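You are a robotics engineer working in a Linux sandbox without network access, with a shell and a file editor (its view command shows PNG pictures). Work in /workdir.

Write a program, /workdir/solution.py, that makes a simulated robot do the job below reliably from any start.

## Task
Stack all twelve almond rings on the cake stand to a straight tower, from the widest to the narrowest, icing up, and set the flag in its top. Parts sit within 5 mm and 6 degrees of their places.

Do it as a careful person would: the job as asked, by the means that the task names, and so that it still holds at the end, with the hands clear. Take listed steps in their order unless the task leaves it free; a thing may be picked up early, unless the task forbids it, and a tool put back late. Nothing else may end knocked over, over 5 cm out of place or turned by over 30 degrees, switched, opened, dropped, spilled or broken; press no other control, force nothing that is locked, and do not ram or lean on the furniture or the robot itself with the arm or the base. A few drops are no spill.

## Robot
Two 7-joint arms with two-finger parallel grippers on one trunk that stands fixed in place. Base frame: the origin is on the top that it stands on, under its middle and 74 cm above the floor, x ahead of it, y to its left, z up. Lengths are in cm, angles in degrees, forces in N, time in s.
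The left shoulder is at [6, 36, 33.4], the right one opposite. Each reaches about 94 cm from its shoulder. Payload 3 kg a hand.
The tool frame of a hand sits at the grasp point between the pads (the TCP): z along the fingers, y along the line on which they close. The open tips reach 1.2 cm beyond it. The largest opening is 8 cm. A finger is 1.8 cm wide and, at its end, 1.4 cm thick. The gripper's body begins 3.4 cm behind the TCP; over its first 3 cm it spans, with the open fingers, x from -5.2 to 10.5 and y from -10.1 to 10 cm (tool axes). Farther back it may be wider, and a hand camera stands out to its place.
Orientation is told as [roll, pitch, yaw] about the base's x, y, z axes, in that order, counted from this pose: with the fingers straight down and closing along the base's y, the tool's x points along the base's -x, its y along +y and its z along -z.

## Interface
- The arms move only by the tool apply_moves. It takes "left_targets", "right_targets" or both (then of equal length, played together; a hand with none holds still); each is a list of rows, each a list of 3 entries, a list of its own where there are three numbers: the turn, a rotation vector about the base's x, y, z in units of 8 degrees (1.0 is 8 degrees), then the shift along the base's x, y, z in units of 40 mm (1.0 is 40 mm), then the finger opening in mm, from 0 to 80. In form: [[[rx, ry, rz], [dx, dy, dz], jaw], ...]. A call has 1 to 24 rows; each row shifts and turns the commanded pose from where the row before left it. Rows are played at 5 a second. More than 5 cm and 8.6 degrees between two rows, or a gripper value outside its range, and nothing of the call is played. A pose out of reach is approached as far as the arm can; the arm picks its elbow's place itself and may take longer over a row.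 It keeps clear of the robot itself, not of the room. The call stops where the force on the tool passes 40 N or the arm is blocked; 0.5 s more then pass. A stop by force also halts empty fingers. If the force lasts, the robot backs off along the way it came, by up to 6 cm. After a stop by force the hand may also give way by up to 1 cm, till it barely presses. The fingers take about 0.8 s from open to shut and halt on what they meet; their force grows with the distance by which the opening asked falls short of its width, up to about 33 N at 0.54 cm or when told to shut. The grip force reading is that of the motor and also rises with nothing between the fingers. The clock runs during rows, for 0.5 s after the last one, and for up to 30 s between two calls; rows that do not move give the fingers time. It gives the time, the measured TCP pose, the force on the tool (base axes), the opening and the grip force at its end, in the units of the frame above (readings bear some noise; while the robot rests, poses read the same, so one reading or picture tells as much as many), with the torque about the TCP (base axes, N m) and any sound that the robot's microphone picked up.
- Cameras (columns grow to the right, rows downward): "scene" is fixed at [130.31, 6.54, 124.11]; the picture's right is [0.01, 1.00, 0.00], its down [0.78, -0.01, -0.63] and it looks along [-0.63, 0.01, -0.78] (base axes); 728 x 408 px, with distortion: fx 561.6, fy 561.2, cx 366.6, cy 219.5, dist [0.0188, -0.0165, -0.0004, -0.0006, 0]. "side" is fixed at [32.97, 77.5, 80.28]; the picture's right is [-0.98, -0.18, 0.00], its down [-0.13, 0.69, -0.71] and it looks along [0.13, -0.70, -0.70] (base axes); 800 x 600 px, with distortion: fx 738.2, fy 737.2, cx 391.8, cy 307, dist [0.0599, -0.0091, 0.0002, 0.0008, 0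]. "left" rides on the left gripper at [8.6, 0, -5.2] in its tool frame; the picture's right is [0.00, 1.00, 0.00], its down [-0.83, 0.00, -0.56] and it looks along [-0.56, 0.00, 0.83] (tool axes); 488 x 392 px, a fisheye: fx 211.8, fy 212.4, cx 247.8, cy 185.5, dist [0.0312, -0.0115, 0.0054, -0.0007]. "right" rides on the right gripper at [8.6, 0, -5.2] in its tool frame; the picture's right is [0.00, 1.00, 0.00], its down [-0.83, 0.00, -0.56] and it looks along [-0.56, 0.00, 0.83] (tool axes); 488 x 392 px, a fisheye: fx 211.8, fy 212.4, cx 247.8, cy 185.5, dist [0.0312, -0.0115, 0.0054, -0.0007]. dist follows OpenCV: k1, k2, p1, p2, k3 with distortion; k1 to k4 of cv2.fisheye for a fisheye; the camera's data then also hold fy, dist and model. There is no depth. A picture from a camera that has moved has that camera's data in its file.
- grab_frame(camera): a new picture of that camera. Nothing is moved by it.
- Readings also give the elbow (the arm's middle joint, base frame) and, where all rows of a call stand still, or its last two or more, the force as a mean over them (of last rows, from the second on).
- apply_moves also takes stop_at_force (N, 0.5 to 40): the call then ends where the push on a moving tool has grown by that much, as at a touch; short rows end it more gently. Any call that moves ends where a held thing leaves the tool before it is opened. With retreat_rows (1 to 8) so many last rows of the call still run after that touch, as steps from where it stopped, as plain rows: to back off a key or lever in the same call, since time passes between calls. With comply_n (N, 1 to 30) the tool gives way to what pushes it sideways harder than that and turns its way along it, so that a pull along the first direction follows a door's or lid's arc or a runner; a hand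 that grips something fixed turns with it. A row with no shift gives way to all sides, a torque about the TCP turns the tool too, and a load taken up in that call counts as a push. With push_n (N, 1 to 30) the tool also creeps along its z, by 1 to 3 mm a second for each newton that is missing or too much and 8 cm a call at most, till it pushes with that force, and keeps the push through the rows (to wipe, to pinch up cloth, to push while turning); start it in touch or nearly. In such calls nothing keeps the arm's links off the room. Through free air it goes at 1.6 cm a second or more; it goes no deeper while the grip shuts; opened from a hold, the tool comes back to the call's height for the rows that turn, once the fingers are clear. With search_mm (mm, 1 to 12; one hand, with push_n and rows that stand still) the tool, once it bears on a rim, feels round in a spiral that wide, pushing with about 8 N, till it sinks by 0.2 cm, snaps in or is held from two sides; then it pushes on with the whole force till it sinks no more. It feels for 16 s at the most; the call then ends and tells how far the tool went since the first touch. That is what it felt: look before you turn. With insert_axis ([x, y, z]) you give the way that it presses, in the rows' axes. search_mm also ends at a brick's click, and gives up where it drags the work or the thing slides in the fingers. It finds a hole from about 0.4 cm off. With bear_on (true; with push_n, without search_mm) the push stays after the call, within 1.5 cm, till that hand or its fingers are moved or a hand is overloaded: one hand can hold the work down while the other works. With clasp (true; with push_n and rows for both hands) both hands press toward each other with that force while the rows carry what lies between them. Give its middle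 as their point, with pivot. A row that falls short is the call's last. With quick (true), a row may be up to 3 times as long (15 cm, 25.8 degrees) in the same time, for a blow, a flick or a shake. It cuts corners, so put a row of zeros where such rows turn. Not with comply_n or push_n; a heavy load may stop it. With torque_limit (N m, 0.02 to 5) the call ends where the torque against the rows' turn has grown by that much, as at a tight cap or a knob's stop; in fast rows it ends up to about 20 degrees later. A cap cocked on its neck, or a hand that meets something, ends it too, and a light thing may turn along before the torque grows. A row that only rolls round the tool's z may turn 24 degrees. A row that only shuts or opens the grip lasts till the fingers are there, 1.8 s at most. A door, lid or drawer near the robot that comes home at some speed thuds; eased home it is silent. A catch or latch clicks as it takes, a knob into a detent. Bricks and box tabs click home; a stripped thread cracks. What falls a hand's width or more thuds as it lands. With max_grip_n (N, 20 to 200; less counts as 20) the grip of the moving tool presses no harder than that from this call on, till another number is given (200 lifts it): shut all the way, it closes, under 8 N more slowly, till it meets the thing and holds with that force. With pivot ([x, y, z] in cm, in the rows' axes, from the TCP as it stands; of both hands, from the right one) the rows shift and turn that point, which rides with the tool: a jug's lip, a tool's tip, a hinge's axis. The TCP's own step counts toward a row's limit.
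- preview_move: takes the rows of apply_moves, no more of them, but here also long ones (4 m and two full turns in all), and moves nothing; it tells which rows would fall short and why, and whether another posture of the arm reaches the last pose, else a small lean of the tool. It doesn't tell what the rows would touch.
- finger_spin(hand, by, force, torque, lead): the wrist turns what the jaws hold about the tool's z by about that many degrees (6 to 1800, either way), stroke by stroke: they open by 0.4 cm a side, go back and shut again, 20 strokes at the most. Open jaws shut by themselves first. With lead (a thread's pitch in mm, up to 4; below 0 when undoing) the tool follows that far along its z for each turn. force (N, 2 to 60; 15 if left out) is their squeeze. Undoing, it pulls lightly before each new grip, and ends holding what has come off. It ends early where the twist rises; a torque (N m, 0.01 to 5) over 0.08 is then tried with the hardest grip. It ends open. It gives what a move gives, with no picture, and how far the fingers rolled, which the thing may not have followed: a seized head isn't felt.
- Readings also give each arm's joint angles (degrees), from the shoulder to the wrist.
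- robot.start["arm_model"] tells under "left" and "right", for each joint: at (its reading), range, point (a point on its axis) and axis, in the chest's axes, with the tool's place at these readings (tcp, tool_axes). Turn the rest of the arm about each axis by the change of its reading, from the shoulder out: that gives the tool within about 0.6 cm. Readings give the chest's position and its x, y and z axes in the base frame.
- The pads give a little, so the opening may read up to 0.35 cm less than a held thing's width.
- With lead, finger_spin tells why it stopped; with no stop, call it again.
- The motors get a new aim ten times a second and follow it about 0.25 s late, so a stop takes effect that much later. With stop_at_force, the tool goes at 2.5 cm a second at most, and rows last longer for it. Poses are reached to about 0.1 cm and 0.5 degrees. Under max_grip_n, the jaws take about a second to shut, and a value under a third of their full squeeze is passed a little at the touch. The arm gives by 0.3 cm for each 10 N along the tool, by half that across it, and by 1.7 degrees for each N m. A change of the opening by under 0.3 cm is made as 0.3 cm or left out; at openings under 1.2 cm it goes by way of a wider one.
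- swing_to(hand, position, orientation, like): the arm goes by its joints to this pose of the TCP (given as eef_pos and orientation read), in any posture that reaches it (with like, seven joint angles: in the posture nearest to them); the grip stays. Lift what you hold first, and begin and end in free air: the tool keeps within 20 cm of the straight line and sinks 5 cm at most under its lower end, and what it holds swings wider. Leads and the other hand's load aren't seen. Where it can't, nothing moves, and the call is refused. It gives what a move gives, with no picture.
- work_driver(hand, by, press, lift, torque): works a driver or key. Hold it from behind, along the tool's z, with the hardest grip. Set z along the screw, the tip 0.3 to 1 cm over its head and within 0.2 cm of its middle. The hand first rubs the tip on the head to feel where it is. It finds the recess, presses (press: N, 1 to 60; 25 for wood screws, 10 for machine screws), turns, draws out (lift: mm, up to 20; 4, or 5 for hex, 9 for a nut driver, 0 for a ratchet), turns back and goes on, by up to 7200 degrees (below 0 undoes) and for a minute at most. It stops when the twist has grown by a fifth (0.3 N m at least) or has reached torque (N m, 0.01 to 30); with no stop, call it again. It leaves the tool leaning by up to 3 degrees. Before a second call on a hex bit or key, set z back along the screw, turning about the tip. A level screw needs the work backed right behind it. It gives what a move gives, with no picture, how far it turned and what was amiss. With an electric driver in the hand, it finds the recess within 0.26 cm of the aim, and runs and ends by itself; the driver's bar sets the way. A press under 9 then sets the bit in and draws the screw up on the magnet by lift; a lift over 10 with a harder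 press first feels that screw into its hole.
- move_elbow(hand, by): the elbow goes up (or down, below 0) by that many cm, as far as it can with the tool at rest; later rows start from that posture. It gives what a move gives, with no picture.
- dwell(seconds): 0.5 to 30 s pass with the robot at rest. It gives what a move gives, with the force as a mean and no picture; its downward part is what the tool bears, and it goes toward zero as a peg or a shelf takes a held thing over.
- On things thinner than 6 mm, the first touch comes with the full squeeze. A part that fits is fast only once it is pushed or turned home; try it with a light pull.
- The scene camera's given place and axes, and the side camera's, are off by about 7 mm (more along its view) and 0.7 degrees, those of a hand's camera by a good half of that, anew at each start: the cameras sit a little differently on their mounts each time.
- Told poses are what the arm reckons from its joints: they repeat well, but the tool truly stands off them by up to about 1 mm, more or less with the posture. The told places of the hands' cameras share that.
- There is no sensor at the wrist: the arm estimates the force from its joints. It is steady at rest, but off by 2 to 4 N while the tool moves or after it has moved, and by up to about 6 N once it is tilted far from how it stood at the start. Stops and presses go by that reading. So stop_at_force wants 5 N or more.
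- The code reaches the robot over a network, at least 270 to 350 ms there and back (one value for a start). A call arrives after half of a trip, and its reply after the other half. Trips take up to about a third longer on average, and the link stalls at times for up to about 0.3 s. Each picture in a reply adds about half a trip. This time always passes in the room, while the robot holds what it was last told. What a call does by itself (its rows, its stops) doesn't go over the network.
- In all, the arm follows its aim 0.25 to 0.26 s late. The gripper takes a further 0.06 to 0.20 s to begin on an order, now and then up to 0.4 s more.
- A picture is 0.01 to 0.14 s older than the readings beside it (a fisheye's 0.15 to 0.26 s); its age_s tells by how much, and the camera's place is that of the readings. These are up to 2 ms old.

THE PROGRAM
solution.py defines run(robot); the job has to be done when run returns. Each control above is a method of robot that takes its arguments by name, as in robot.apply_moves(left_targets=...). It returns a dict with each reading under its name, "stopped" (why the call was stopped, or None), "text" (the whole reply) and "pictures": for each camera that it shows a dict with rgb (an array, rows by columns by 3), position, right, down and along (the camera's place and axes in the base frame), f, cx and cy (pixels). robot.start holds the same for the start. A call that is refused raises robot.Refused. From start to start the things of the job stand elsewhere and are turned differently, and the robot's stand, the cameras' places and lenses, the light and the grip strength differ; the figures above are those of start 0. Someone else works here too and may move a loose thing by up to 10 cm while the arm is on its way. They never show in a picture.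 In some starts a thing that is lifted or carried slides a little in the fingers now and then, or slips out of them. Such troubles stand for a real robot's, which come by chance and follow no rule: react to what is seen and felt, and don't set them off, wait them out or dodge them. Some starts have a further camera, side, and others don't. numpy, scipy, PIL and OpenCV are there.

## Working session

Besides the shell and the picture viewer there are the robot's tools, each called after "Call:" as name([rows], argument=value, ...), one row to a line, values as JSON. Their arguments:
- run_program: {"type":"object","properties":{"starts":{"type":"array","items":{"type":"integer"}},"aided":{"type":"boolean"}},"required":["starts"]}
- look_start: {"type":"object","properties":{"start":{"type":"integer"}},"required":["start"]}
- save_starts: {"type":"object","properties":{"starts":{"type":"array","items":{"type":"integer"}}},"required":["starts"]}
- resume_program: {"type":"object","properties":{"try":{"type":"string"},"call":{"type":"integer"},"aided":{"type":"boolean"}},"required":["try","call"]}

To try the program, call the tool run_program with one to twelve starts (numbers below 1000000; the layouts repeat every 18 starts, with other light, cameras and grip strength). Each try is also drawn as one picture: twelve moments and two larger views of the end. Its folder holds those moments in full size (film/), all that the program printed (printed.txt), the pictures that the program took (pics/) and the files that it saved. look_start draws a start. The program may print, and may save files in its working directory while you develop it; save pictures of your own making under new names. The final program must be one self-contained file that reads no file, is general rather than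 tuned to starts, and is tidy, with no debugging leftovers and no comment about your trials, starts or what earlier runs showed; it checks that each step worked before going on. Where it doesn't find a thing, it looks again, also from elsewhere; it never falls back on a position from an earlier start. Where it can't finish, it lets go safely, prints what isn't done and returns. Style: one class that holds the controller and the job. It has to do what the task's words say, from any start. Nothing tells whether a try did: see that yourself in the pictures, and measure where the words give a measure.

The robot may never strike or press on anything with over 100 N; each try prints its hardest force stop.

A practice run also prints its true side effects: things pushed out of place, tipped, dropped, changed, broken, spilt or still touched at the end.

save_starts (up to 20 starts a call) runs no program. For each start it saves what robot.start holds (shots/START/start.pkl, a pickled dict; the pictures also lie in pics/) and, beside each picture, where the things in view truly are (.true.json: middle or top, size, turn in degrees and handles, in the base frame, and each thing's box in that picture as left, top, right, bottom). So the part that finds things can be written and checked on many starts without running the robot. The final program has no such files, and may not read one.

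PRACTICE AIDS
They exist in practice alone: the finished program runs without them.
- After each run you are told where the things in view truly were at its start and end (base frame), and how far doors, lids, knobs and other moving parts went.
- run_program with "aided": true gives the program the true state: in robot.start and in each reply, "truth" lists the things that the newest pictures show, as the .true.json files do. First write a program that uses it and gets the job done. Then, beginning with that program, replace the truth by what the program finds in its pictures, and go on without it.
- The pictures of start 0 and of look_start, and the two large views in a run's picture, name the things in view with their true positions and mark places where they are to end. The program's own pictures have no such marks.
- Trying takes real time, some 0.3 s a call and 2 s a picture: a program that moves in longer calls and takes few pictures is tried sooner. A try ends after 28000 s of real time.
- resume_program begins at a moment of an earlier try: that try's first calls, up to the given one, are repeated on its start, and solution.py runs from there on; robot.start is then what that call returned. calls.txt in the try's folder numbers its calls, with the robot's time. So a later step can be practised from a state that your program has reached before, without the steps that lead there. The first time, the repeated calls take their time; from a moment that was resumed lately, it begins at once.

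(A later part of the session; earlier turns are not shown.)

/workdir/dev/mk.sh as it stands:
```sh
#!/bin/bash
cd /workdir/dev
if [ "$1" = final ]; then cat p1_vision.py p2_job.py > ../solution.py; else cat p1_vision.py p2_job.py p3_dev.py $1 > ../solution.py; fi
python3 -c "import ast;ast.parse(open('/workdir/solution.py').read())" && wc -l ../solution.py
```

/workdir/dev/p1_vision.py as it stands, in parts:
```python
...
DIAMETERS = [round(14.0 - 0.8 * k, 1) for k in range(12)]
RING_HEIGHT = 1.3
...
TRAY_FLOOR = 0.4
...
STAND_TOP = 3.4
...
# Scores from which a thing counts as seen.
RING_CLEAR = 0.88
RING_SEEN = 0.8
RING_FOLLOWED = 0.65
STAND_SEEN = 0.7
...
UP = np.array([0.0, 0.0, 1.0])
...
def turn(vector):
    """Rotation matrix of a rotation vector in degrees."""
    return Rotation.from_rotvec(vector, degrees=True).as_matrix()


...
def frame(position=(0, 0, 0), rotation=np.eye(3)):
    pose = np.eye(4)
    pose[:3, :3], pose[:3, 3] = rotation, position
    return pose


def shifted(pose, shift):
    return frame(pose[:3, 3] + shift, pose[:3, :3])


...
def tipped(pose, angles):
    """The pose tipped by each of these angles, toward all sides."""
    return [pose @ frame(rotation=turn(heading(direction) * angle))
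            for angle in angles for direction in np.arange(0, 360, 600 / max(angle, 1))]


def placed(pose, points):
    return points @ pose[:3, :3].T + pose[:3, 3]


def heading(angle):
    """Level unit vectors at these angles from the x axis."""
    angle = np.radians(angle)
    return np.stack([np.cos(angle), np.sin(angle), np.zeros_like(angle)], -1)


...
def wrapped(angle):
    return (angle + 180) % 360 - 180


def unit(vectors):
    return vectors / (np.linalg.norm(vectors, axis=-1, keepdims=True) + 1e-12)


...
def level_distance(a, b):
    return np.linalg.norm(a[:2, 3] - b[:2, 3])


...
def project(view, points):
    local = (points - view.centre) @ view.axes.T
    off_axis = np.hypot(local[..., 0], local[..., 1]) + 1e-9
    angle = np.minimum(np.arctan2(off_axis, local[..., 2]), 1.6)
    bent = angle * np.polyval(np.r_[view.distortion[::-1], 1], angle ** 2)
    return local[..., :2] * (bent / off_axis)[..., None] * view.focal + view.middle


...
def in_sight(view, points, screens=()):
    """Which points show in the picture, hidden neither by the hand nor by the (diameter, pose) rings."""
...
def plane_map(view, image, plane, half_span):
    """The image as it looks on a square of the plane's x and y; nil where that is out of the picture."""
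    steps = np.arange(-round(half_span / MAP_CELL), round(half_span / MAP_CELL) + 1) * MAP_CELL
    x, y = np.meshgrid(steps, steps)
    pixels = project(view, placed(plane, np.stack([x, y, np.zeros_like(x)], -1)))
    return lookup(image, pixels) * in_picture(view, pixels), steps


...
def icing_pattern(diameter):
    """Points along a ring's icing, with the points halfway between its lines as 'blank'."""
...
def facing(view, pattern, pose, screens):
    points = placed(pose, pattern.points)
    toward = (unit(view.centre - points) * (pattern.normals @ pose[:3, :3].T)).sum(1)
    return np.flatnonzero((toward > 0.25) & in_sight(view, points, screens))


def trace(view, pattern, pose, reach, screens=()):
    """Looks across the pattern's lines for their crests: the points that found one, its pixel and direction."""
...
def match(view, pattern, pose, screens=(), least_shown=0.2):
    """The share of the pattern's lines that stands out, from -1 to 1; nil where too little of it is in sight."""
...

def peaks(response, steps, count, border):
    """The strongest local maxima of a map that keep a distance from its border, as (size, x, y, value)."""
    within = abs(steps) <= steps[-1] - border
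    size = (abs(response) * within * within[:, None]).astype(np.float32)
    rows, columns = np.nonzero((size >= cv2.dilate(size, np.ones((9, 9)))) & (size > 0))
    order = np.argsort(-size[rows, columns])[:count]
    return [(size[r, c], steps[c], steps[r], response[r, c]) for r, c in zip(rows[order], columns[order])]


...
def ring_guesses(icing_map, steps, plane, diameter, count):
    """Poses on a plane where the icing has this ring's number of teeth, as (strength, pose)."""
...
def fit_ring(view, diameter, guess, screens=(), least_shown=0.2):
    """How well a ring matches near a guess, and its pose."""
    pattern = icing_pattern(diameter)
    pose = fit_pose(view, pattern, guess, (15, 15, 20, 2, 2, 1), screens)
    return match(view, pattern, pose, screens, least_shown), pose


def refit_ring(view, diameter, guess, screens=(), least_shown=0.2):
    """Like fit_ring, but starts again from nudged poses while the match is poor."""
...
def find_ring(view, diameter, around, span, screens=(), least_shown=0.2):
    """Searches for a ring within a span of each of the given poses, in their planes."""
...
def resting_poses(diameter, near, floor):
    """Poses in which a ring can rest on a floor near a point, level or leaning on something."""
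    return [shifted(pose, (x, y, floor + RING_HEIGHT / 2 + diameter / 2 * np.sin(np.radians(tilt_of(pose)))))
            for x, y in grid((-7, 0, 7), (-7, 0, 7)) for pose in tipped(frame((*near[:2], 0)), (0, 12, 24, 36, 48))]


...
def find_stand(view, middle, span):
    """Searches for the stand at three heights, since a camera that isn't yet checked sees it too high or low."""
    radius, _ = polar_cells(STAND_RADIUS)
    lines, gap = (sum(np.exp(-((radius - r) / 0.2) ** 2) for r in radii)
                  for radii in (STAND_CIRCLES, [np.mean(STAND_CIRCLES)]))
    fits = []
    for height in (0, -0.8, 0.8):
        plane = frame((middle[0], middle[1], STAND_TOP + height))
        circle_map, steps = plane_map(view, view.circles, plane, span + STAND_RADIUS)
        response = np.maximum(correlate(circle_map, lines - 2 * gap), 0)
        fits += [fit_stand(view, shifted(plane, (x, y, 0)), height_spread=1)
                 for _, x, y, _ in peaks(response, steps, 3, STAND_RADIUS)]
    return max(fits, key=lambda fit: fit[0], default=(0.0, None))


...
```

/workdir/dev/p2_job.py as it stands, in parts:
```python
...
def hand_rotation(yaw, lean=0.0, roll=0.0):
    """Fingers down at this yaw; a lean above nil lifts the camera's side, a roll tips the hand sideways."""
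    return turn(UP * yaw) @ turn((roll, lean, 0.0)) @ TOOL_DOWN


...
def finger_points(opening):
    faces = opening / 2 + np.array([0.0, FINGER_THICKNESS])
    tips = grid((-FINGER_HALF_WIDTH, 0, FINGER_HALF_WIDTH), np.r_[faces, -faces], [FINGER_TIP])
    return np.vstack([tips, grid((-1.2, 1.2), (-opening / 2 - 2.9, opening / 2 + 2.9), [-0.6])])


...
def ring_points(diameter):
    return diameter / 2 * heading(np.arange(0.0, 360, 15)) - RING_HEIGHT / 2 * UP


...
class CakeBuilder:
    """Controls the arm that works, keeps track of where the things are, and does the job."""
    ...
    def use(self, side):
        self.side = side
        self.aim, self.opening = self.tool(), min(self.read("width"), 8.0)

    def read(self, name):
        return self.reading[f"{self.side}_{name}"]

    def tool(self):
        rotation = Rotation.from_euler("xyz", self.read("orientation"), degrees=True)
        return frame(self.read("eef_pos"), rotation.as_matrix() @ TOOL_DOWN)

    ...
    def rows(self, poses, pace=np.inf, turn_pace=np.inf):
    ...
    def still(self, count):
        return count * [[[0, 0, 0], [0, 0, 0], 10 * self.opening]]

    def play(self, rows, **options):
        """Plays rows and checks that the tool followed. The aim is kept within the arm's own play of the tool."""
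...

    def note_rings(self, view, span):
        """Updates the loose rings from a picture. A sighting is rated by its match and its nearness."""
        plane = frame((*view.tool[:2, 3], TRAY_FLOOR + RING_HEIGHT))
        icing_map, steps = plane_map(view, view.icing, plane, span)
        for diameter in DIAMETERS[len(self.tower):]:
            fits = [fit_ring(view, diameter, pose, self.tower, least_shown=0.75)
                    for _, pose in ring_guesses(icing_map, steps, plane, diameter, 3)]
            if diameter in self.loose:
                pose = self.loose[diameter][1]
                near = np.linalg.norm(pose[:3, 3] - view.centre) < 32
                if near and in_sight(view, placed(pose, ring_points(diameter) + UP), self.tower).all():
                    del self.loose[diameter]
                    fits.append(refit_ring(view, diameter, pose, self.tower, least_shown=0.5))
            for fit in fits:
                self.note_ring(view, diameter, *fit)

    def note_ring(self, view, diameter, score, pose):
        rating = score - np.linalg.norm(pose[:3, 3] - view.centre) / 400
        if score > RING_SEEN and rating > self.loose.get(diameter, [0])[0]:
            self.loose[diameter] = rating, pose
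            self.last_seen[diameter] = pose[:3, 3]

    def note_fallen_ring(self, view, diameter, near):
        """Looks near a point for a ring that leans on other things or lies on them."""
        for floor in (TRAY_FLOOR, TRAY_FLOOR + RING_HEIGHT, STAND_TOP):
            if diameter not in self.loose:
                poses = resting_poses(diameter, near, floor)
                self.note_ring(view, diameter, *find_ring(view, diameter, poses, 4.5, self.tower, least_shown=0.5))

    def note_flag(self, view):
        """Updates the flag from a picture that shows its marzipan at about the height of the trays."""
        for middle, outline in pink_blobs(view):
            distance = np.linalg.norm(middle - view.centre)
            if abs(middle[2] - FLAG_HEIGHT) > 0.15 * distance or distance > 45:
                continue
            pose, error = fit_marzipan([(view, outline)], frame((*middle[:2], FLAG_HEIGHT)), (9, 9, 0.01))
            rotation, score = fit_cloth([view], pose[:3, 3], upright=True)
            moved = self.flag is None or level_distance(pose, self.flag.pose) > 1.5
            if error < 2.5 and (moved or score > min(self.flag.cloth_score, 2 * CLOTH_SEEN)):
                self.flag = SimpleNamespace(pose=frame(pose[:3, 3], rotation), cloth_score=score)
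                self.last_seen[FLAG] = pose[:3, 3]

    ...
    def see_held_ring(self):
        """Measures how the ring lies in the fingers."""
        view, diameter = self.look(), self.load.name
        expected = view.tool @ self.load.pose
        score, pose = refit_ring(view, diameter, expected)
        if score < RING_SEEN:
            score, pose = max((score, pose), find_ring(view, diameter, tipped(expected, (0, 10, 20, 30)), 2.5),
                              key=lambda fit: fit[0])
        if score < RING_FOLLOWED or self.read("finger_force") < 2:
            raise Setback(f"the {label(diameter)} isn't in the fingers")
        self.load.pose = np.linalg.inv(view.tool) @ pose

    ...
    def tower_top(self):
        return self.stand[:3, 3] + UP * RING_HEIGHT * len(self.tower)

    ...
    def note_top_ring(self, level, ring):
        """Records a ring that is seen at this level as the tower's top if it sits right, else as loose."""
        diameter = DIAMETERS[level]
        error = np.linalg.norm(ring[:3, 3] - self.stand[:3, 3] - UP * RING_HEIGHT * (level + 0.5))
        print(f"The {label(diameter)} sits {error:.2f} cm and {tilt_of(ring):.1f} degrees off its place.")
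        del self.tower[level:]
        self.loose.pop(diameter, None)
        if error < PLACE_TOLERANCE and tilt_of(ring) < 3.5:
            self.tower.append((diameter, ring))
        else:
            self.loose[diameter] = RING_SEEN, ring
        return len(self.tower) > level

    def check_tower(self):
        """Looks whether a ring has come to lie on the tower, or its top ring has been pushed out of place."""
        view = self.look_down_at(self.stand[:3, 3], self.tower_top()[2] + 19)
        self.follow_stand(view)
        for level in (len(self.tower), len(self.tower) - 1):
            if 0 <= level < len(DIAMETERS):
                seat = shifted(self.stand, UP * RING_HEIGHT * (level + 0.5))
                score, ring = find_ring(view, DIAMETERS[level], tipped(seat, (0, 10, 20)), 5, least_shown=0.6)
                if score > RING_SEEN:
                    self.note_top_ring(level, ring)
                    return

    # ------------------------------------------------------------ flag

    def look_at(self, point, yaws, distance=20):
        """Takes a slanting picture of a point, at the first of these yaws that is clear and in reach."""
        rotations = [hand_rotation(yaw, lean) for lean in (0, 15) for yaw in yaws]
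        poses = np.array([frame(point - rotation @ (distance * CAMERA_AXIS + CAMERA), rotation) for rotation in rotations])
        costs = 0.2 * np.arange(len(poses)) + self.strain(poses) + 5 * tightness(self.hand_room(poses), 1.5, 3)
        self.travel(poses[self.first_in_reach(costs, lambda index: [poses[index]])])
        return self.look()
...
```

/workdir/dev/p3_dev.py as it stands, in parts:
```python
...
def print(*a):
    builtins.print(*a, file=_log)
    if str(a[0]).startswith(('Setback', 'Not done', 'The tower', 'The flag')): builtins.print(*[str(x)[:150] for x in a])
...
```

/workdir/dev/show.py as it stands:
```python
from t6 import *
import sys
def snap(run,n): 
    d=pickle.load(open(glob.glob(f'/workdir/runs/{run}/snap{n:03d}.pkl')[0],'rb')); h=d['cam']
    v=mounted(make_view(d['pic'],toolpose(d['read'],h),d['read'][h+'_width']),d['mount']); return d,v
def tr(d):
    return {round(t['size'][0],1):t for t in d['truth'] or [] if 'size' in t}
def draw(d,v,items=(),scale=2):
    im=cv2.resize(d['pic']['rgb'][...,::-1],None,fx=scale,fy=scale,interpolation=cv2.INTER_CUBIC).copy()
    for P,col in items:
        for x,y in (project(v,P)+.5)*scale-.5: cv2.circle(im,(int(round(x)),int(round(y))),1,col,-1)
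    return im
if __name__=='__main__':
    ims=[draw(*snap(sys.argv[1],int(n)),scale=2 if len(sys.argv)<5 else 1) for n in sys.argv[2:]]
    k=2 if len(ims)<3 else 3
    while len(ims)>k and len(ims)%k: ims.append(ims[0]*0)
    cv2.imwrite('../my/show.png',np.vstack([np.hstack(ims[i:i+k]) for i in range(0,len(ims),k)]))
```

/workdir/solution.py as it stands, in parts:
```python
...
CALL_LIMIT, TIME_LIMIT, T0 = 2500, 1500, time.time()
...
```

```bash
cd /workdir/dev; cat > t23.py <<'EOF'
from show import *
import sys
def precise(v,pat,pose,screens=()):
    idx=facing(v,pat,pose,screens)
    local,px,ac=trace(v,pat,pose,2,screens)
    if not len(local): return [0,0,0]
    P=placed(pose,local); e=abs(((project(v,P)-px)*ac).sum(1)); ppc=212/np.linalg.norm(P-v.centre,axis=1)
    return [ (e<a+b*ppc).sum()/len(idx) for a,b in ((.3,.02),(.5,.03),(.2,.05))]
R=[]
for run in ('011_start1','011_start12','011_start14','011_start4','022_start3'):
  T={}
  for f in sorted(glob.glob(f'../runs/{run}/snap*.pkl')):
    k=int(f[-7:-4]); d,v=snap(run,k); T.update(tr(d)); tag=d['tag'][-1]
    if tag in ('look_down_at','survey','approach_ring') and k%2==0 and not (run.endswith('t4') and k>12):
      plane=frame((*v.tool[:2,3],1.7)); m,st=plane_map(v,v.icing,plane,34)
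      for D in DIAMETERS[len(d['tower']):]:
        for _,p in ring_guesses(m,st,plane,D,3):
            q,p=fit_ring(v,D,p,d['tower'],.75)
            if q>.6 and D in T:
                ok=np.linalg.norm(p[:2,3]-T[D]['centre'][:2])<2
                if not ok or q<.88: q,p=refit_ring(v,D,p,d['tower'],.75)
                R.append(('true' if ok else 'false',np.linalg.norm(p[:3,3]-v.centre),q,*precise(v,icing_pattern(D),p,d['tower'])))
    elif tag=='see_held_ring':
        D=d['load']['name']; q,p=refit_ring(v,D,v.tool@d['load']['pose']); R.append(('held',10,q,*precise(v,icing_pattern(D),p)))
    elif tag=='place_ring':
        D=DIAMETERS[len(d['tower'])]; t=T[D]; q,p=refit_ring(v,D,frame(t['centre'],turn(UP*t['yaw']))); R.append(('placed',10,q,*precise(v,icing_pattern(D),p)))
pickle.dump(R,open('../my/R.pkl','wb'))
for name,lo,hi in (('true',0,22),('true',22,32),('true',32,99),('false',0,22),('false',22,32),('false',32,99),('held',0,99),('placed',0,99)):
    A=np.array([r[2:] for r in R if r[0]==name and lo<=r[1]<hi])
    if len(A): print(name,lo,hi,len(A),' | '.join(' '.join('%.2f'%x for x in np.percentile(A[:,j],(50,90,97,100) if name=='false' else (0,5,20,50))) for j in range(4)))
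EOF
timeout 570 python3 t23.py
```

```text
true 0 22 75 0.94 0.98 0.99 1.00 | 0.73 0.77 0.82 0.89 | 0.84 0.89 0.92 0.95 | 0.84 0.88 0.92 0.95
true 22 32 34 0.90 0.93 0.97 0.99 | 0.43 0.51 0.55 0.69 | 0.55 0.59 0.67 0.75 | 0.50 0.55 0.62 0.73
true 32 99 81 0.68 0.81 0.89 0.95 | 0.21 0.30 0.37 0.47 | 0.29 0.38 0.48 0.57 | 0.26 0.31 0.40 0.52
false 0 22 30 0.78 0.86 0.88 0.90 | 0.44 0.58 0.63 0.63 | 0.56 0.68 0.70 0.70 | 0.56 0.69 0.70 0.71
false 22 32 35 0.74 0.87 0.90 0.91 | 0.40 0.53 0.61 0.66 | 0.49 0.67 0.75 0.77 | 0.45 0.63 0.70 0.72
false 32 99 100 0.70 0.78 0.80 0.87 | 0.36 0.45 0.48 0.51 | 0.46 0.54 0.57 0.65 | 0.40 0.49 0.51 0.60
held 0 99 72 0.83 0.93 0.97 0.98 | 0.55 0.68 0.74 0.78 | 0.70 0.83 0.86 0.90 | 0.75 0.84 0.89 0.92
placed 0 99 36 0.96 0.97 0.98 1.00 | 0.76 0.78 0.81 0.85 | 0.86 0.90 0.92 0.95 | 0.86 0.91 0.93 0.95
```

```bash
cd /workdir/dev; python3 - <<'EOF'
def sub(s,a,b):
    assert s.count(a)==1,(s.count(a),a); return s.replace(a,b)
s=open('p1_vision.py').read()
s=sub(s,"RING_CLEAR = 0.88\nRING_SEEN = 0.8\nRING_FOLLOWED = 0.65","RING_CLEAR = 0.85\nRING_SEEN = 0.7\nRING_FOLLOWED = 0.62")
s=sub(s,'''def peaks(''','''def closeness(view, pattern, pose, screens=()):
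    """The share of the pattern's points in sight that lie right on a crest."""
    local, pixels, across = trace(view, pattern, pose, 2, screens)
    points = placed(pose, local)
    errors = ((project(view, points) - pixels) * across).sum(1)
    close = abs(errors) < 0.5 + 0.03 * view.focal[0] / np.linalg.norm(points - view.centre, axis=1)
    return close.sum() / max(len(facing(view, pattern, pose, screens)), 1)


def peaks(''')
s=sub(s,'''    return match(view, pattern, pose, screens, least_shown), pose
''','''    score = match(view, pattern, pose, screens, least_shown)
    return (score + closeness(view, pattern, pose, screens)) / 2 if score > 0 else 0.0, pose
''')
open('p1_vision.py','w').write(s)
s=open('p2_job.py').read()
a=s.index("    def note_rings("); b=s.index("    def note_flag(")
s=s[:a]+'''    def note_rings(self, view, span):
        """Updates the loose rings from a picture."""
        plane = frame((*view.tool[:2, 3], TRAY_FLOOR + RING_HEIGHT))
        icing_map, steps = plane_map(view, view.icing, plane, span)
        sightings = []
        for diameter in DIAMETERS[len(self.tower):]:
            guesses = [pose for _, pose in ring_guesses(icing_map, steps, plane, diameter, 3)]
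            if diameter in self.loose:
                pose = self.loose[diameter][1]
                near = np.linalg.norm(pose[:3, 3] - view.centre) < 28
                if near and in_sight(view, placed(pose, ring_points(diameter) + UP), self.tower).all():
                    del self.loose[diameter]
                    guesses.append(pose)
            for guess in guesses:
                score, pose = fit_ring(view, diameter, guess, self.tower, least_shown=0.75)
                if score > 0.5 and np.linalg.norm(pose[:3, 3] - view.centre) < 24:
                    score, pose = refit_ring(view, diameter, pose, self.tower, least_shown=0.75)
                sightings.append((score, pose, diameter))
        for sighting in sorted(sightings, key=lambda sighting: -sighting[0]):
            self.note_ring(*sighting)

    def note_ring(self, score, pose, diameter):
        """Records a sighting unless a better one stands for that ring, or for one of a like size at that spot."""
        rivals = [other for other, (_, place) in self.loose.items()
                  if other == diameter or (abs(other - diameter) < 2 and level_distance(pose, place) < 2.5)]
        if score > max([RING_SEEN] + [self.loose[other][0] for other in rivals]):
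            self.loose = {other: ring for other, ring in self.loose.items() if other not in rivals}
            self.loose[diameter] = score, pose
            self.last_seen[diameter] = pose[:3, 3]

    def note_fallen_ring(self, view, diameter, near):
        """Looks near a point for a ring that leans on other things or lies on them."""
        for floor in (TRAY_FLOOR, TRAY_FLOOR + RING_HEIGHT, STAND_TOP):
            if diameter not in self.loose:
                score, pose = find_ring(view, diameter, resting_poses(diameter, near, floor), 4.5, self.tower, 0.5)
                if not self.tower or level_distance(pose, self.stand) > 2.5:
                    self.note_ring(score, pose, diameter)

'''+s[b:]
a=s.index("        for level in (len(self.tower), len(self.tower) - 1):"); b=s.index("    # ------------------------------------------------------------ flag")
s=s[:a]+'''        fits = []
        for level in range(max(len(self.tower) - 1, 0), min(len(self.tower) + 1, len(DIAMETERS))):
            seat = shifted(self.stand, UP * RING_HEIGHT * (level + 0.5))
            fits.append((*find_ring(view, DIAMETERS[level], tipped(seat, (0, 10, 20)), 5, least_shown=0.6), level))
        score, ring, level = max(fits, key=lambda fit: fit[0])
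        if score > RING_CLEAR:
            self.note_top_ring(level, ring)

'''+s[b:]
s=sub(s,"        if score < RING_SEEN:\n            score, pose = max((score, pose)","        if score < RING_CLEAR:\n            score, pose = max((score, pose)")
s=sub(s,"self.loose[diameter] = RING_SEEN, ring","self.loose[diameter] = RING_CLEAR, ring")
s=sub(s,"self.tower_top()[2] + 19","self.tower_top()[2] + 17")
open('p2_job.py','w').write(s)
EOF
./mk.sh
```

```text
1356 ../solution.py
```

Call:
run_program(starts=[5,4,6,8], aided=true)

```text
start 5: the program ran to its end; ended at 581 s after 381 calls; force stops 0; side effects: none; picture: runs/024_start5/film.png
truly, at the start (base frame, cm): china cake stand middle [36.3, 5.8, 1.7], turned 46.0 degrees; almond ring middle [10.1, -17.7, 1.1], turned 46.0 degrees; almond ring middle [57.9, 37.3, 1.1], turned 87.0 degrees; almond ring middle [30.0, -16.9, 1.1], turned 120.0 degrees; almond ring middle [60.4, 17.8, 1.1], turned 161.0 degrees; almond ring middle [70.3, 28.9, 1.1], turned -162.0 degrees; almond ring middle [19.7, -5.4, 1.1], turned -129.0 degrees; almond ring middle [47.3, 27.7, 1.1], turned -88.0 degrees; almond ring middle [19.8, -29.9, 1.1], turned -55.0 degrees; almond ring middle [10.1, -17.7, 1.1], turned -18.0 degrees; almond ring middle [57.9, 37.3, 1.1], turned 23.0 degrees; almond ring middle [30.0, -16.9, 1.1], turned 56.0 degrees; almond ring middle [60.4, 17.8, 1.1], turned 97.0 degrees; marzipan top with flag middle [51.4, 19.3, 4.2], turned 60.0 degrees; almond ring tray middle [58.5, 27.5, 0.7], turned 50.0 degrees
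truly, at the end (base frame, cm): china cake stand middle [36.3, 5.8, 1.7], turned 46.0 degrees; almond ring middle [36.3, 5.8, 4.1], turned 92.0 degrees; almond ring middle [36.3, 5.8, 5.4], turned 37.0 degrees; almond ring middle [36.3, 5.8, 6.7], turned 137.0 degrees; almond ring middle [36.3, 5.7, 8.0], turned 133.0 degrees; almond ring middle [36.3, 5.8, 9.3], turned 150.0 degrees; almond ring middle [36.3, 5.8, 10.5], turned -102.0 degrees; almond ring middle [36.3, 5.7, 11.8], turned -114.0 degrees; almond ring middle [36.2, 5.7, 13.1], turned -38.0 degrees; almond ring middle [36.3, 5.7, 14.4], turned 25.0 degrees; almond ring middle [36.3, 5.8, 15.7], turned -25.0 degrees; almond ring middle [36.3, 5.8, 17.0], turned 77.0 degrees; almond ring middle [36.2, 5.9, 18.3], turned 70.0 degrees; marzipan top with flag middle [37.4, 6.9, 21.8], turned 44.0 degrees; almond ring tray middle [58.5, 27.5, 0.7], turned 50.0 degrees; almond ring sheet middle [19.5, -17.4, 0.4], turned 46.0 degrees
truly, parts that move: pink cake box left inner wall turns from 90 (shut) to 0 (open) degrees: 0 at the start, 0 to 0 on the way, 0 at the end; pink cake box left front ear turns from 90 (shut) to 0 (open) degrees: -0 at the start, -0 to -0 on the way, -0 at the end
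Setback: the move was cut short (stopped in row 4 (left hand): the held thing left the tool; the commanded pose is now the measured one).
Setback: the move was cut short (stopped in row 8 (left hand): the held thing left the tool; the commanded pose is now the measured one).
Setback: the move was cut short (stopped in row 4 (left hand): the held thing left the tool; the commanded pose is now the measured one).
Setback: the move was cut short (out of reach).
The flag sits 0.21 cm off its place.
The tower stands and the flag is set.

start 4: the program ran to its end; ended at 464 s after 297 calls; force stops 0; side effects: none; picture: runs/024_start4/film.png
truly, at the start (base frame, cm): china cake stand middle [37.9, 6.4, 1.7], turned 51.0 degrees; almond ring middle [8.6, -15.4, 1.1], turned 48.0 degrees; almond ring middle [60.0, 36.8, 1.1], turned 81.0 degrees; almond ring middle [28.5, -13.9, 1.1], turned 122.0 degrees; almond ring middle [60.4, 17.1, 1.1], turned 155.0 degrees; almond ring middle [71.5, 27.0, 1.1], turned -168.0 degrees; almond ring middle [17.8, -2.7, 1.1], turned -127.0 degrees; almond ring middle [48.4, 28.3, 1.1], turned -94.0 degrees; almond ring middle [18.8, -29.2, 1.1], turned 118.0 degrees; almond ring middle [8.6, -15.4, 1.1], turned -16.0 degrees; almond ring middle [60.0, 36.8, 1.1], turned 17.0 degrees; almond ring middle [28.5, -13.9, 1.1], turned 58.0 degrees; almond ring middle [60.4, 17.1, 1.1], turned 91.0 degrees; marzipan top with flag middle [51.6, 19.5, 4.2], turned 54.0 degrees; almond ring tray middle [59.6, 26.9, 0.7], turned 44.0 degrees
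truly, at the end (base frame, cm): china cake stand middle [37.9, 6.4, 1.7], turned 51.0 degrees; almond ring middle [37.9, 6.4, 4.1], turned 125.0 degrees; almond ring middle [37.8, 6.3, 5.4], turned 37.0 degrees; almond ring middle [37.9, 6.4, 6.7], turned 150.0 degrees; almond ring middle [37.9, 6.3, 8.0], turned 132.0 degrees; almond ring middle [37.9, 6.3, 9.3], turned 154.0 degrees; almond ring middle [37.8, 6.3, 10.5], turned -79.0 degrees; almond ring middle [37.9, 6.3, 11.8], turned -119.0 degrees; almond ring middle [37.9, 6.3, 13.1], turned 148.0 degrees; almond ring middle [38.0, 6.3, 14.4], turned 18.0 degrees; almond ring middle [37.9, 6.3, 15.7], turned -25.0 degrees; almond ring middle [38.0, 6.3, 17.0], turned 87.0 degrees; almond ring middle [37.9, 6.4, 18.3], turned 69.0 degrees; marzipan top with flag middle [39.3, 7.2, 21.8], turned 31.0 degrees; almond ring sheet middle [18.0, -14.8, 0.4], turned 48.0 degrees
The flag sits 0.12 cm off its place.
The tower stands and the flag is set.

start 6: the program ran to its end; ended at 925 s after 449 calls; force stops 0; side effects: ringcake ring7 broken; picture: runs/024_start6/film.png
truly, at the start (base frame, cm): china cake stand middle [37.1, 6.7, 1.7], turned 45.0 degrees; almond ring middle [8.8, -15.1, 1.1], turned 47.0 degrees; almond ring middle [57.5, 37.3, 1.1], turned 90.0 degrees; almond ring middle [28.8, -13.9, 1.1], turned 121.0 degrees; almond ring middle [61.1, 17.9, 1.1], turned 164.0 degrees; almond ring middle [70.4, 29.4, 1.1], turned -159.0 degrees; almond ring middle [17.0, -2.4, 1.1], turned 62.0 degrees; almond ring middle [47.4, 27.1, 1.1], turned -85.0 degrees; almond ring middle [18.8, -27.0, 1.1], turned -54.0 degrees; almond ring middle [8.8, -15.1, 1.1], turned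 -17.0 degrees; almond ring middle [57.5, 37.3, 1.1], turned 26.0 degrees; almond ring middle [28.8, -13.9, 1.1], turned 57.0 degrees; almond ring middle [61.1, 17.9, 1.1], turned 100.0 degrees; marzipan top with flag middle [51.9, 18.9, 4.2], turned 63.0 degrees; almond ring tray middle [58.7, 27.4, 0.7], turned 53.0 degrees
truly, at the end (base frame, cm): china cake stand middle [37.1, 6.7, 1.7], turned 45.0 degrees; almond ring middle [37.1, 6.6, 4.1], turned 76.0 degrees; almond ring middle [37.1, 6.7, 5.4], turned 44.0 degrees; almond ring middle [37.2, 6.6, 6.7], turned 135.0 degrees; almond ring middle [37.1, 6.6, 8.0], turned 126.0 degrees; almond ring middle [37.1, 6.6, 9.3], turned 161.0 degrees; almond ring middle [37.1, 6.7, 10.6], turned 101.0 degrees; almond ring middle [37.1, 6.7, 11.9], turned -120.0 degrees; almond ring middle [1506.1, -148.5, -6073.3], turned -58.0 degrees; almond ring middle [8.5, -15.4, 1.1], turned -17.0 degrees; almond ring middle [56.3, 37.2, 1.1], turned 28.0 degrees; almond ring middle [29.2, -13.9, 1.1], turned 58.0 degrees; almond ring middle [60.8, 17.6, 1.1], turned 100.0 degrees; marzipan top with flag middle [51.9, 18.9, 4.2], turned 63.0 degrees; almond ring sheet middle [18.3, -14.6, 0.4], turned 47.0 degrees
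Setback: the move was cut short (stopped in row 4 (left hand): the held thing left the tool; the commanded pose is now the measured one).
Setback: the move was cut short (stopped in row 3 (left hand): the held thing left the tool; the commanded pose is now the measured one).
Setback: the search for the 8.4 cm ring found nothing.
Setback: the search for the 8.4 cm ring found nothing.
Not done: 5 rings aren't stacked, and the flag isn't set.

start 8: the program ran to its end; ended at 498 s after 300 calls; force stops 0; side effects: none; picture: runs/024_start8/film.png
truly, at the start (base frame, cm): china cake stand middle [37.1, 6.7, 1.7], turned 45.0 degrees; almond ring middle [9.1, -16.1, 1.1], turned 51.0 degrees; almond ring middle [63.4, 34.4, 1.1], turned 69.0 degrees; almond ring middle [28.9, -13.7, 1.1], turned 125.0 degrees; almond ring middle [59.8, 15.1, 1.1], turned 143.0 degrees; almond ring middle [72.6, 22.5, 1.1], turned -180.0 degrees; almond ring middle [17.8, -3.0, 1.1], turned -124.0 degrees; almond ring middle [50.3, 28.5, 1.1], turned -106.0 degrees; almond ring middle [19.3, -24.2, 1.1], turned 148.0 degrees; almond ring middle [9.1, -16.1, 1.1], turned -13.0 degrees; almond ring middle [63.4, 34.4, 1.1], turned 5.0 degrees; almond ring middle [28.9, -13.7, 1.1], turned 61.0 degrees; almond ring middle [59.8, 15.1, 1.1], turned 79.0 degrees; marzipan top with flag middle [51.6, 19.2, 4.2], turned 42.0 degrees; almond ring tray middle [60.9, 24.8, 0.7], turned 32.0 degrees
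truly, at the end (base frame, cm): china cake stand middle [37.1, 6.7, 1.7], turned 45.0 degrees; almond ring middle [37.1, 6.7, 4.1], turned 110.0 degrees; almond ring middle [37.1, 6.7, 5.4], turned 62.0 degrees; almond ring middle [37.2, 6.7, 6.7], turned 148.0 degrees; almond ring middle [37.1, 6.6, 8.0], turned 118.0 degrees; almond ring middle [37.2, 6.7, 9.3], turned 142.0 degrees; almond ring middle [37.1, 6.7, 10.5], turned -86.0 degrees; almond ring middle [37.1, 6.7, 11.8], turned -136.0 degrees; almond ring middle [37.1, 6.6, 13.1], turned 157.0 degrees; almond ring middle [37.2, 6.7, 14.4], turned 27.0 degrees; almond ring middle [37.2, 6.7, 15.7], turned -35.0 degrees; almond ring middle [37.2, 6.6, 17.0], turned 82.0 degrees; almond ring middle [37.1, 6.7, 18.3], turned 55.0 degrees; marzipan top with flag middle [38.5, 7.6, 21.8], turned 31.0 degrees; almond ring sheet middle [18.5, -15.0, 0.4], turned 51.0 degrees
truly, parts that move: pink cake box left inner wall turns from 90 (shut) to 0 (open) degrees: 0 at the start, 0 to 0 on the way, 0 at the end; pink cake box left front ear turns from 90 (shut) to 0 (open) degrees: -0 at the start, -0 to -0 on the way, -0 at the end; pink cake box right inner wall turns from 90 (shut) to 0 (open) degrees: 0 at the start, 0 to 0 on the way, 0 at the end
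The flag sits 0.15 cm off its place.
The tower stands and the flag is set.
```

```bash
cd /workdir/runs; for r in 024_start5 024_start6; do echo "#### $r"; grep -v "seen \|snap \|pv left" $r/log.txt | grep -B5 -A3 "!!" | sed 's/stopped in row//; s/the commanded pose is now the measured one//; s/array//g; s/np.float64//g; s/ F \[[^]]*\]//; s/  */ /g' | cut -c1-135 | head -64; done
```

```text
#### 024_start5
 TRUE 6.0 [30.0, -16.9, 1.0] -> [30.5, -16.8, 1.1] tilt 0 yaw 56.0
 mv#83 t136 3 [25.07, -18.83, 2.64] [0.0, -0.2, -69.7] w 2.82 0.0 q [41, 40, 28, 117, -36, 31, 25] pv 0
 mv#84 t138 2 [25.07, -18.83, 2.64] [0.0, -0.2, -69.7] w 2.31 0.0 q [41, 40, 28, 117, -36, 31, 25] pv 0
 mv#85 t139 4 [24.92, -18.85, 1.8] [0.0, -0.2, -69.7] w 2.31 0.1 q [42, 41, 27, 116, -36, 30, 26] pv 0
 mv#86 t142 4 [24.93, -18.86, 1.81] [0.0, -0.2, -69.7] w 1.59 8.3 q [42, 41, 27, 116, -36, 30, 26] pv 0
 !! 143.0 4 (left hand): the held thing left the tool; | heard None | clock: 143.0
 mv#87 t143 4 [25.04, -18.8, 4.79] [0.0, -0.2, -69.7] w 1.38 0.1 q [40, 38, 29, 118, -34, 33, 24] pv 0
Setback: the move was cut short ( 4 (left hand): the held thing left the tool; ).
 mv#88 t145 4 [25.04, -18.81, 4.79] [0.0, -0.2, -69.7] w 2.38 0.0 q [40, 38, 30, 118, -34, 33, 24] pv 0
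--
 mv#199 t317 4 [19.01, -26.68, 2.06] [0.0, -14.0, -163.7] w 1.7 10.5 q [35, 57, 44, 103, -37, 38, -70] pv 0
 TRUE 8.4 [19.8, -29.9, 1.1] -> [19.8, -29.9, 4.0] tilt 0 yaw -55.0
 mv#200 t319 4 [18.98, -26.66, 4.98] [0.0, -14.0, -163.7] w 1.7 10.9 q [33, 54, 46, 104, -35, 40, -70] pv 0
 see_held_ring refit_ring 0.9 (([ 19.93, -29.88, 4.04]), (0.0))
 TRUE 8.4 [19.8, -29.9, 4.0] -> [29.9, -18.0, 2.1] tilt 16 yaw -31.0
 !! 322.0 8 (left hand): the held thing left the tool; | heard None | clock: 322.0
 mv#203 t322 20 [29.1, -12.79, 5.74] [-0.1, -14.0, -151.9] w 1.43 0.0 q [10, 42, 48, 126, -33, 30, -71] pv 1
Setback: the move was cut short ( 8 (left hand): the held thing left the tool; ).
 mv#204 t324 4 [29.12, -12.78, 5.73] [-0.2, -14.0, -152.0] w 2.43 0.0 q [10, 42, 48, 126, -33, 30, -72] pv 0
--
 mv#234 t372 16 [11.35, -16.4, 10.87] [0.0, -13.7, -130.1] w 8.0 0.0 q [24, 30, 52, 136, -36, 20, -25] pv 1
 mv#237 t376 6 [9.78, -17.95, 3.51] [0.0, -13.7, -130.1] w 8.0 0.1 q [41, 39, 36, 130, -46, 14, -17] pv 1
 approach_ring refit_ring 0.92 (([ 9.78, -18. , 1.08]), (0.7))
 mv#239 t378 5 [9.78, -18.02, 2.03] [0.0, -13.7, -130.0] w 8.0 0.1 q [43, 41, 33, 128, -48, 12, -16] pv 0
 mv#240 t380 4 [9.79, -18.02, 2.04] [0.0, -13.7, -130.0] w 7.51 10.7 q [43, 41, 33, 128, -48, 12, -16] pv 0
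 !! 381.8 4 (left hand): the held thing left the tool; | heard None | clock: 381.8
 mv#241 t382 4 [9.8, -17.98, 4.96] [0.0, -13.6, -130.0] w 7.38 0.0 q [39, 38, 39, 131, -44, 15, -18] pv 0
Setback: the move was cut short ( 4 (left hand): the held thing left the tool; ).
 mv#242 t384 4 [9.8, -17.98, 4.96] [0.0, -13.6, -130.0] w 7.98 0.0 q [39, 38, 39, 131, -44, 15, -18] pv 0
--
 check_tower find_ring 0.62 (([36.41, 5.57, 14.85]), (19.5))
The 8.4 cm ring sits 0.18 cm and 0.5 degrees off its place.
== ring 7.6
 mv#249 t398 18 [18.5, -14.56, 22.23] [0.2, 20.2, -26.9] w 7.98 0.0 q [22, 17, 52, 120, 1, 63, 47] pv 1
 mv#274 t411 14 [13.53, -15.83, 10.33] [0.0, 28.3, 31.0] w 7.98 0.1 q [29, 27, 48, 137, 25, 19, 80] pv 23
 !! 414.8 None | heard None | clock: 414.8
 mv#277 t415 24 [12.42, -16.55, 8.51] [0.0, 15.0, -16.5] w 7.98 0.1 q [42, 30, 37, 126, -7, 37, 66] pv 1
Setback: the move was cut short (out of reach).
 mv#278 t416 3 [12.41, -16.54, 8.5] [0.0, 15.0, -16.4] w 7.98 0.0 q [42, 30, 37, 126, -7, 37, 66] pv 0
#### 024_start6
 mv#107 t176 3 [64.04, 21.74, 2.73] [-0.2, -0.1, -37.7] w 2.82 0.0 q [27, 38, -13, 114, 17, 29, -35] pv 0
 mv#108 t178 2 [63.99, 21.74, 2.69] [0.2, 0.2, -37.7] w 2.22 0.1 q [28, 38, -13, 114, 16, 29, -35] pv 0
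 mv#109 t179 4 [64.04, 21.72, 1.83] [0.2, 0.2, -37.7] w 2.22 0.0 q [27, 40, -13, 114, 17, 28, -35] pv 0
 mv#110 t181 4 [64.04, 21.71, 1.84] [0.2, 0.2, -37.7] w 1.65 10.5 q [27, 40, -13, 114, 17, 28, -35] pv 0
 TRUE 11.6 [61.0, 17.8, 1.1] -> [61.1, 18.2, 1.1] tilt 0 yaw 164.0
 !! 182.8 4 (left hand): the held thing left the tool; | heard None | clock: 182.8
 mv#111 t183 4 [64.01, 21.76, 4.85] [0.3, 0.0, -37.6] w 1.5 0.1 q [28, 36, -14, 116, 15, 31, -34] pv 0
Setback: the move was cut short ( 4 (left hand): the held thing left the tool; ).
 mv#112 t185 4 [64.01, 21.76, 4.85] [0.3, 0.0, -37.6] w 2.4 0.1 q [28, 36, -14, 116, 15, 31, -34] pv 0
--
 mv#196 t323 18 [18.32, -22.87, 10.87] [0.1, -14.0, -142.4] w 2.49 0.1 q [60, 28, 17, 120, 11, 28, -77] pv 1
 mv#199 t327 6 [16.62, -24.42, 3.51] [0.1, -14.0, -142.4] w 2.49 0.2 q [60, 39, 18, 116, 5, 21, -73] pv 1
 approach_ring refit_ring 0.92 (([ 18.78, -27.02, 1.14]), (0.5))
 mv#201 t329 5 [16.73, -24.38, 2.06] [0.1, -14.0, -142.4] w 2.49 0.0 q [60, 41, 18, 115, 4, 20, -73] pv 0
 TRUE 8.4 [18.8, -27.0, 1.1] -> [1506.1, -148.5, -6073.3] tilt 0 yaw -58.0
 !! 331.3 3 (left hand): the held thing left the tool; | heard crash | clock: 331.3
 mv#202 t331 4 [16.87, -24.89, 3.13] [0.5, -13.6, -142.7] w 1.56 0.0 q [61, 40, 17, 114, 4, 21, -72] pv 0
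Setback: the move was cut short ( 3 (left hand): the held thing left the tool; ).
 mv#203 t333 3 [16.86, -24.91, 3.14] [0.5, -13.6, -142.6] w 2.04 0.1 q [61, 40, 18, 114, 4, 21, -72] pv 0
```

```bash
cd /workdir/dev; grep -n "^ *20[0-3]\b" ../runs/024_start6/calls.txt | cut -c1-200; cat > e15.py <<'EOF'
import time, builtins
def run(robot):
    s = CakeBuilder.__new__(CakeBuilder); s.robot = robot; s.reading = robot.start; s.use('left')
    rng = np.random.default_rng(SEED); home = s.aim; T0 = time.time()
    def centre(o): return next((np.array(t['centre']) for t in o['truth'] if 'size' in t and abs(t['size'][0] - D) < .01), None)
    c0 = centre(robot.start); c = c0
    for name, stages, n in PLAN:
        out = []
        for k in range(n):
            drift = (c - c0) * (1, 1, 0); drift -= .04 * unit(drift); R = turn(UP * rng.uniform(-SWING, SWING))
            g = frame(c0 + drift + R @ (home[:3, 3] - c0) + rng.uniform(-.05, .05, 3), R @ home[:3, :3])
            s.opening = 2.48; rows = s.still(1) + s.rows([g], 5, 8.5) + s.still(1)
            for st in stages: s.opening = st; rows += s.still(2)
            try: s.play(rows, max_grip_n=20)
            except Setback as e: print(e)
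            if s.reading.get('heard') or s.reading['stopped']: print(name, 'BROKE at', k, ' '.join(out[-12:])); return
            c = centre(s.reading); out.append('%.2f/%.0f' % (s.read('width'), s.read('finger_force')))
        print(name, 'ok', n, ' '.join(out[:6]))
        if time.time() - T0 > 900: return
EOF
cat p1_vision.py p2_job.py e15.py > ../solution.py; echo "SEED=0; D=8.4; SWING=3; PLAN=[(a,[a],20) for a in (1.76,1.72,1.68,1.64,1.60,1.56,1.52,1.48,1.44,1.40,1.35,1.30)]" >> ../solution.py
```

```text
200:200 327.4 s grab_frame
201:201 329.4 s apply_moves
202:202 331.3 s apply_moves
203:203 333.0 s apply_moves
```

Call:
resume_program(try="024_start6", call=201, aided=true)

```text
start 6: the program ran to its end; ended at 428 s after 41 calls; force stops 0; side effects: ringcake ring7 broken; ringcake sheet is still touched; picture: runs/025_start6/film.png
truly, at the start (base frame, cm): china cake stand middle [37.1, 6.7, 1.7], turned 45.0 degrees; almond ring middle [8.8, -15.1, 1.1], turned 47.0 degrees; almond ring middle [57.5, 37.3, 1.1], turned 90.0 degrees; almond ring middle [28.8, -13.9, 1.1], turned 121.0 degrees; almond ring middle [61.1, 17.9, 1.1], turned 164.0 degrees; almond ring middle [70.4, 29.4, 1.1], turned -159.0 degrees; almond ring middle [17.0, -2.4, 1.1], turned 62.0 degrees; almond ring middle [47.4, 27.1, 1.1], turned -85.0 degrees; almond ring middle [18.8, -27.0, 1.1], turned -54.0 degrees; almond ring middle [8.8, -15.1, 1.1], turned -17.0 degrees; almond ring middle [57.5, 37.3, 1.1], turned 26.0 degrees; almond ring middle [28.8, -13.9, 1.1], turned 57.0 degrees; almond ring middle [61.1, 17.9, 1.1], turned 100.0 degrees; marzipan top with flag middle [51.9, 18.9, 4.2], turned 63.0 degrees; almond ring tray middle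 [58.7, 27.4, 0.7], turned 53.0 degrees
truly, at the end (base frame, cm): china cake stand middle [37.1, 6.7, 1.7], turned 45.0 degrees; almond ring middle [37.1, 6.6, 4.1], turned 76.0 degrees; almond ring middle [37.1, 6.7, 5.4], turned 44.0 degrees; almond ring middle [37.2, 6.6, 6.7], turned 135.0 degrees; almond ring middle [37.1, 6.6, 8.0], turned 126.0 degrees; almond ring middle [37.1, 6.6, 9.3], turned 161.0 degrees; almond ring middle [37.1, 6.7, 10.6], turned 101.0 degrees; almond ring middle [37.1, 6.7, 11.9], turned -120.0 degrees; almond ring middle [1506.1, -148.5, -6073.3], turned -79.0 degrees; almond ring middle [8.5, -15.4, 1.0], turned -17.0 degrees; almond ring middle [56.3, 37.2, 1.1], turned 28.0 degrees; almond ring middle [29.2, -13.9, 1.0], turned 58.0 degrees; almond ring middle [60.8, 17.6, 1.1], turned 100.0 degrees; marzipan top with flag middle [51.9, 18.9, 4.2], turned 63.0 degrees; almond ring sheet middle [18.3, -14.6, 0.4], turned 47.0 degrees; pink cake box left front ear middle [26.4, -7.2, -35.9], turned to -0.0 degrees (shut 90.0, open 0.0)
truly, parts that move: pink cake box left front ear turns from 90 (shut) to 0 (open) degrees: -0 at the start, -0 to -0 on the way, -0 at the end
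1.76 ok 20 1.68/1 1.77/1 1.68/1 1.74/2 1.74/3 1.74/3
1.72 ok 20 1.74/3 1.74/1 1.74/3 1.77/0 1.74/3 1.74/3
the move was cut short (stopped in row 5 (left hand): the held thing left the tool; the commanded pose is now the measured one)
1.68 BROKE at 0
```

```bash
cd /workdir/dev; cat > e15.py <<'EOF'
import time
def run(robot):
    s = CakeBuilder.__new__(CakeBuilder); s.robot = robot; s.reading = robot.start; s.use('left')
    rng = np.random.default_rng(SEED); T0 = time.time()
    def thing(o): return next(t for t in o['truth'] if 'size' in t and abs(t['size'][0] - D) < .01)
    t = thing(robot.start)
    for phase, lean, tip, stages, n in PLAN:
        out = []
        for k in range(n):
            ph = phase + rng.uniform(-JIT, JIT); b = t['yaw'] + ph
            b += PERIOD * round(wrapped(BEARING - b) / PERIOD)
            R = hand_rotation(b + 90, lean); z = .4 + tip - (finger_points(0)[:12] @ R[2]).min()
            g = frame(np.r_[t['centre'][:2], z] + OFF + heading(b) * (D - 1.68) / 2 + rng.uniform(-.04, .04, 3), R)
            s.opening = 2.48; rows = s.still(1) + s.rows([shifted(s.aim, UP * .1), g], 5, 5) + s.still(1)
            for st in stages: s.opening = st; rows += s.still(2)
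            try: s.play(rows, max_grip_n=20)
            except Setback as e: pass
            rel = (b - t['yaw']) % 360
            if s.reading.get('heard') or s.reading['stopped']: print(phase, lean, tip, stages, 'BROKE at', k, 'rel %.0f' % rel, s.reading.get('heard'), np.round(out[-4:], 2).tolist()); return
            y = t['yaw']; t = thing(s.reading); out.append((rel, s.read('width'), s.read('finger_force'), t['yaw'] - y))
        print(phase, lean, tip, stages, 'ok', n, 'w %.3f F %.1f turn %.1f' % tuple(np.mean(out, 0)[1:]))
        if time.time() - T0 > 1200: return
EOF
cat p1_vision.py p2_job.py e15.py > ../solution.py; echo "SEED=0; D=8.4; JIT=1; PERIOD=360; BEARING=128; OFF=np.array([-.03,0,0]); PLAN=[(p,-14,.2,[1.55],10) for p in (186,189,192,195,198,201,178,175,172,204,207,210,213,184,182,180)]*2" >> ../solution.py
```

```text
(no output)
```

Call:
resume_program(try="024_start6", call=201, aided=true)

```text
start 6: the program ran to its end; ended at 527 s after 105 calls; force stops 0; side effects: ringcake ring7 broken; bit~0/0 is still touched; picture: runs/026_start6/film.png
truly, at the start (base frame, cm): china cake stand middle [37.1, 6.7, 1.7], turned 45.0 degrees; almond ring middle [8.8, -15.1, 1.1], turned 47.0 degrees; almond ring middle [57.5, 37.3, 1.1], turned 90.0 degrees; almond ring middle [28.8, -13.9, 1.1], turned 121.0 degrees; almond ring middle [61.1, 17.9, 1.1], turned 164.0 degrees; almond ring middle [70.4, 29.4, 1.1], turned -159.0 degrees; almond ring middle [17.0, -2.4, 1.1], turned 62.0 degrees; almond ring middle [47.4, 27.1, 1.1], turned -85.0 degrees; almond ring middle [18.8, -27.0, 1.1], turned -54.0 degrees; almond ring middle [8.8, -15.1, 1.1], turned -17.0 degrees; almond ring middle [57.5, 37.3, 1.1],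 turned 26.0 degrees; almond ring middle [28.8, -13.9, 1.1], turned 57.0 degrees; almond ring middle [61.1, 17.9, 1.1], turned 100.0 degrees; marzipan top with flag middle [51.9, 18.9, 4.2], turned 63.0 degrees; almond ring tray middle [58.7, 27.4, 0.7], turned 53.0 degrees
truly, at the end (base frame, cm): china cake stand middle [37.1, 6.7, 1.7], turned 45.0 degrees; almond ring middle [37.1, 6.6, 4.1], turned 76.0 degrees; almond ring middle [37.1, 6.7, 5.4], turned 44.0 degrees; almond ring middle [37.2, 6.6, 6.7], turned 135.0 degrees; almond ring middle [37.1, 6.6, 8.0], turned 126.0 degrees; almond ring middle [37.1, 6.6, 9.3], turned 161.0 degrees; almond ring middle [37.1, 6.7, 10.6], turned 101.0 degrees; almond ring middle [37.1, 6.7, 11.9], turned -120.0 degrees; almond ring middle [1506.1, -148.5, -6073.3], turned -104.0 degrees; almond ring middle [8.3, -15.5, 1.1], turned -17.0 degrees; almond ring middle [56.3, 37.2, 1.1], turned 28.0 degrees; almond ring middle [29.1, -14.1, 1.1], turned 57.0 degrees; almond ring middle [60.8, 17.6, 1.1], turned 100.0 degrees; marzipan top with flag middle [51.9, 18.9, 4.2], turned 63.0 degrees; almond ring sheet middle [18.1, -14.8, 0.4], turned 47.0 degrees; pink cake box left front ear middle [26.4, -7.2, -35.9], turned to -0.0 degrees (shut 90.0, open 0.0)
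truly, parts that move: pink cake box left front ear turns from 90 (shut) to 0 (open) degrees: -0 at the start, -0 to -0 on the way, -0 at the end
186 -14 0.2 [1.55] ok 10 w 1.653 F 4.0 turn -3.2
189 -14 0.2 [1.55] ok 10 w 1.992 F 3.2 turn -0.7
192 -14 0.2 [1.55] ok 10 w 2.460 F 0.1 turn 0.0
195 -14 0.2 [1.55] ok 10 w 2.121 F 3.5 turn -0.6
198 -14 0.2 [1.55] ok 10 w 2.520 F 0.1 turn 0.0
201 -14 0.2 [1.55] ok 10 w 2.079 F 4.0 turn -0.3
178 -14 0.2 [1.55] ok 10 w 2.460 F 0.1 turn 0.0
175 -14 0.2 [1.55] ok 10 w 2.460 F 0.1 turn 0.0
172 -14 0.2 [1.55] ok 10 w 2.460 F 0.1 turn 0.0
204 -14 0.2 [1.55] ok 10 w 2.460 F 0.1 turn 0.0
207 -14 0.2 [1.55] BROKE at 4 rel 208 crash [[206.4, 1.65, 4.3, -1.0], [206.65, 1.65, 3.6, 0.0], [206.35, 1.65, 3.8, 0.0], [207.96, 1.65, 3.2, 0.0]]
```

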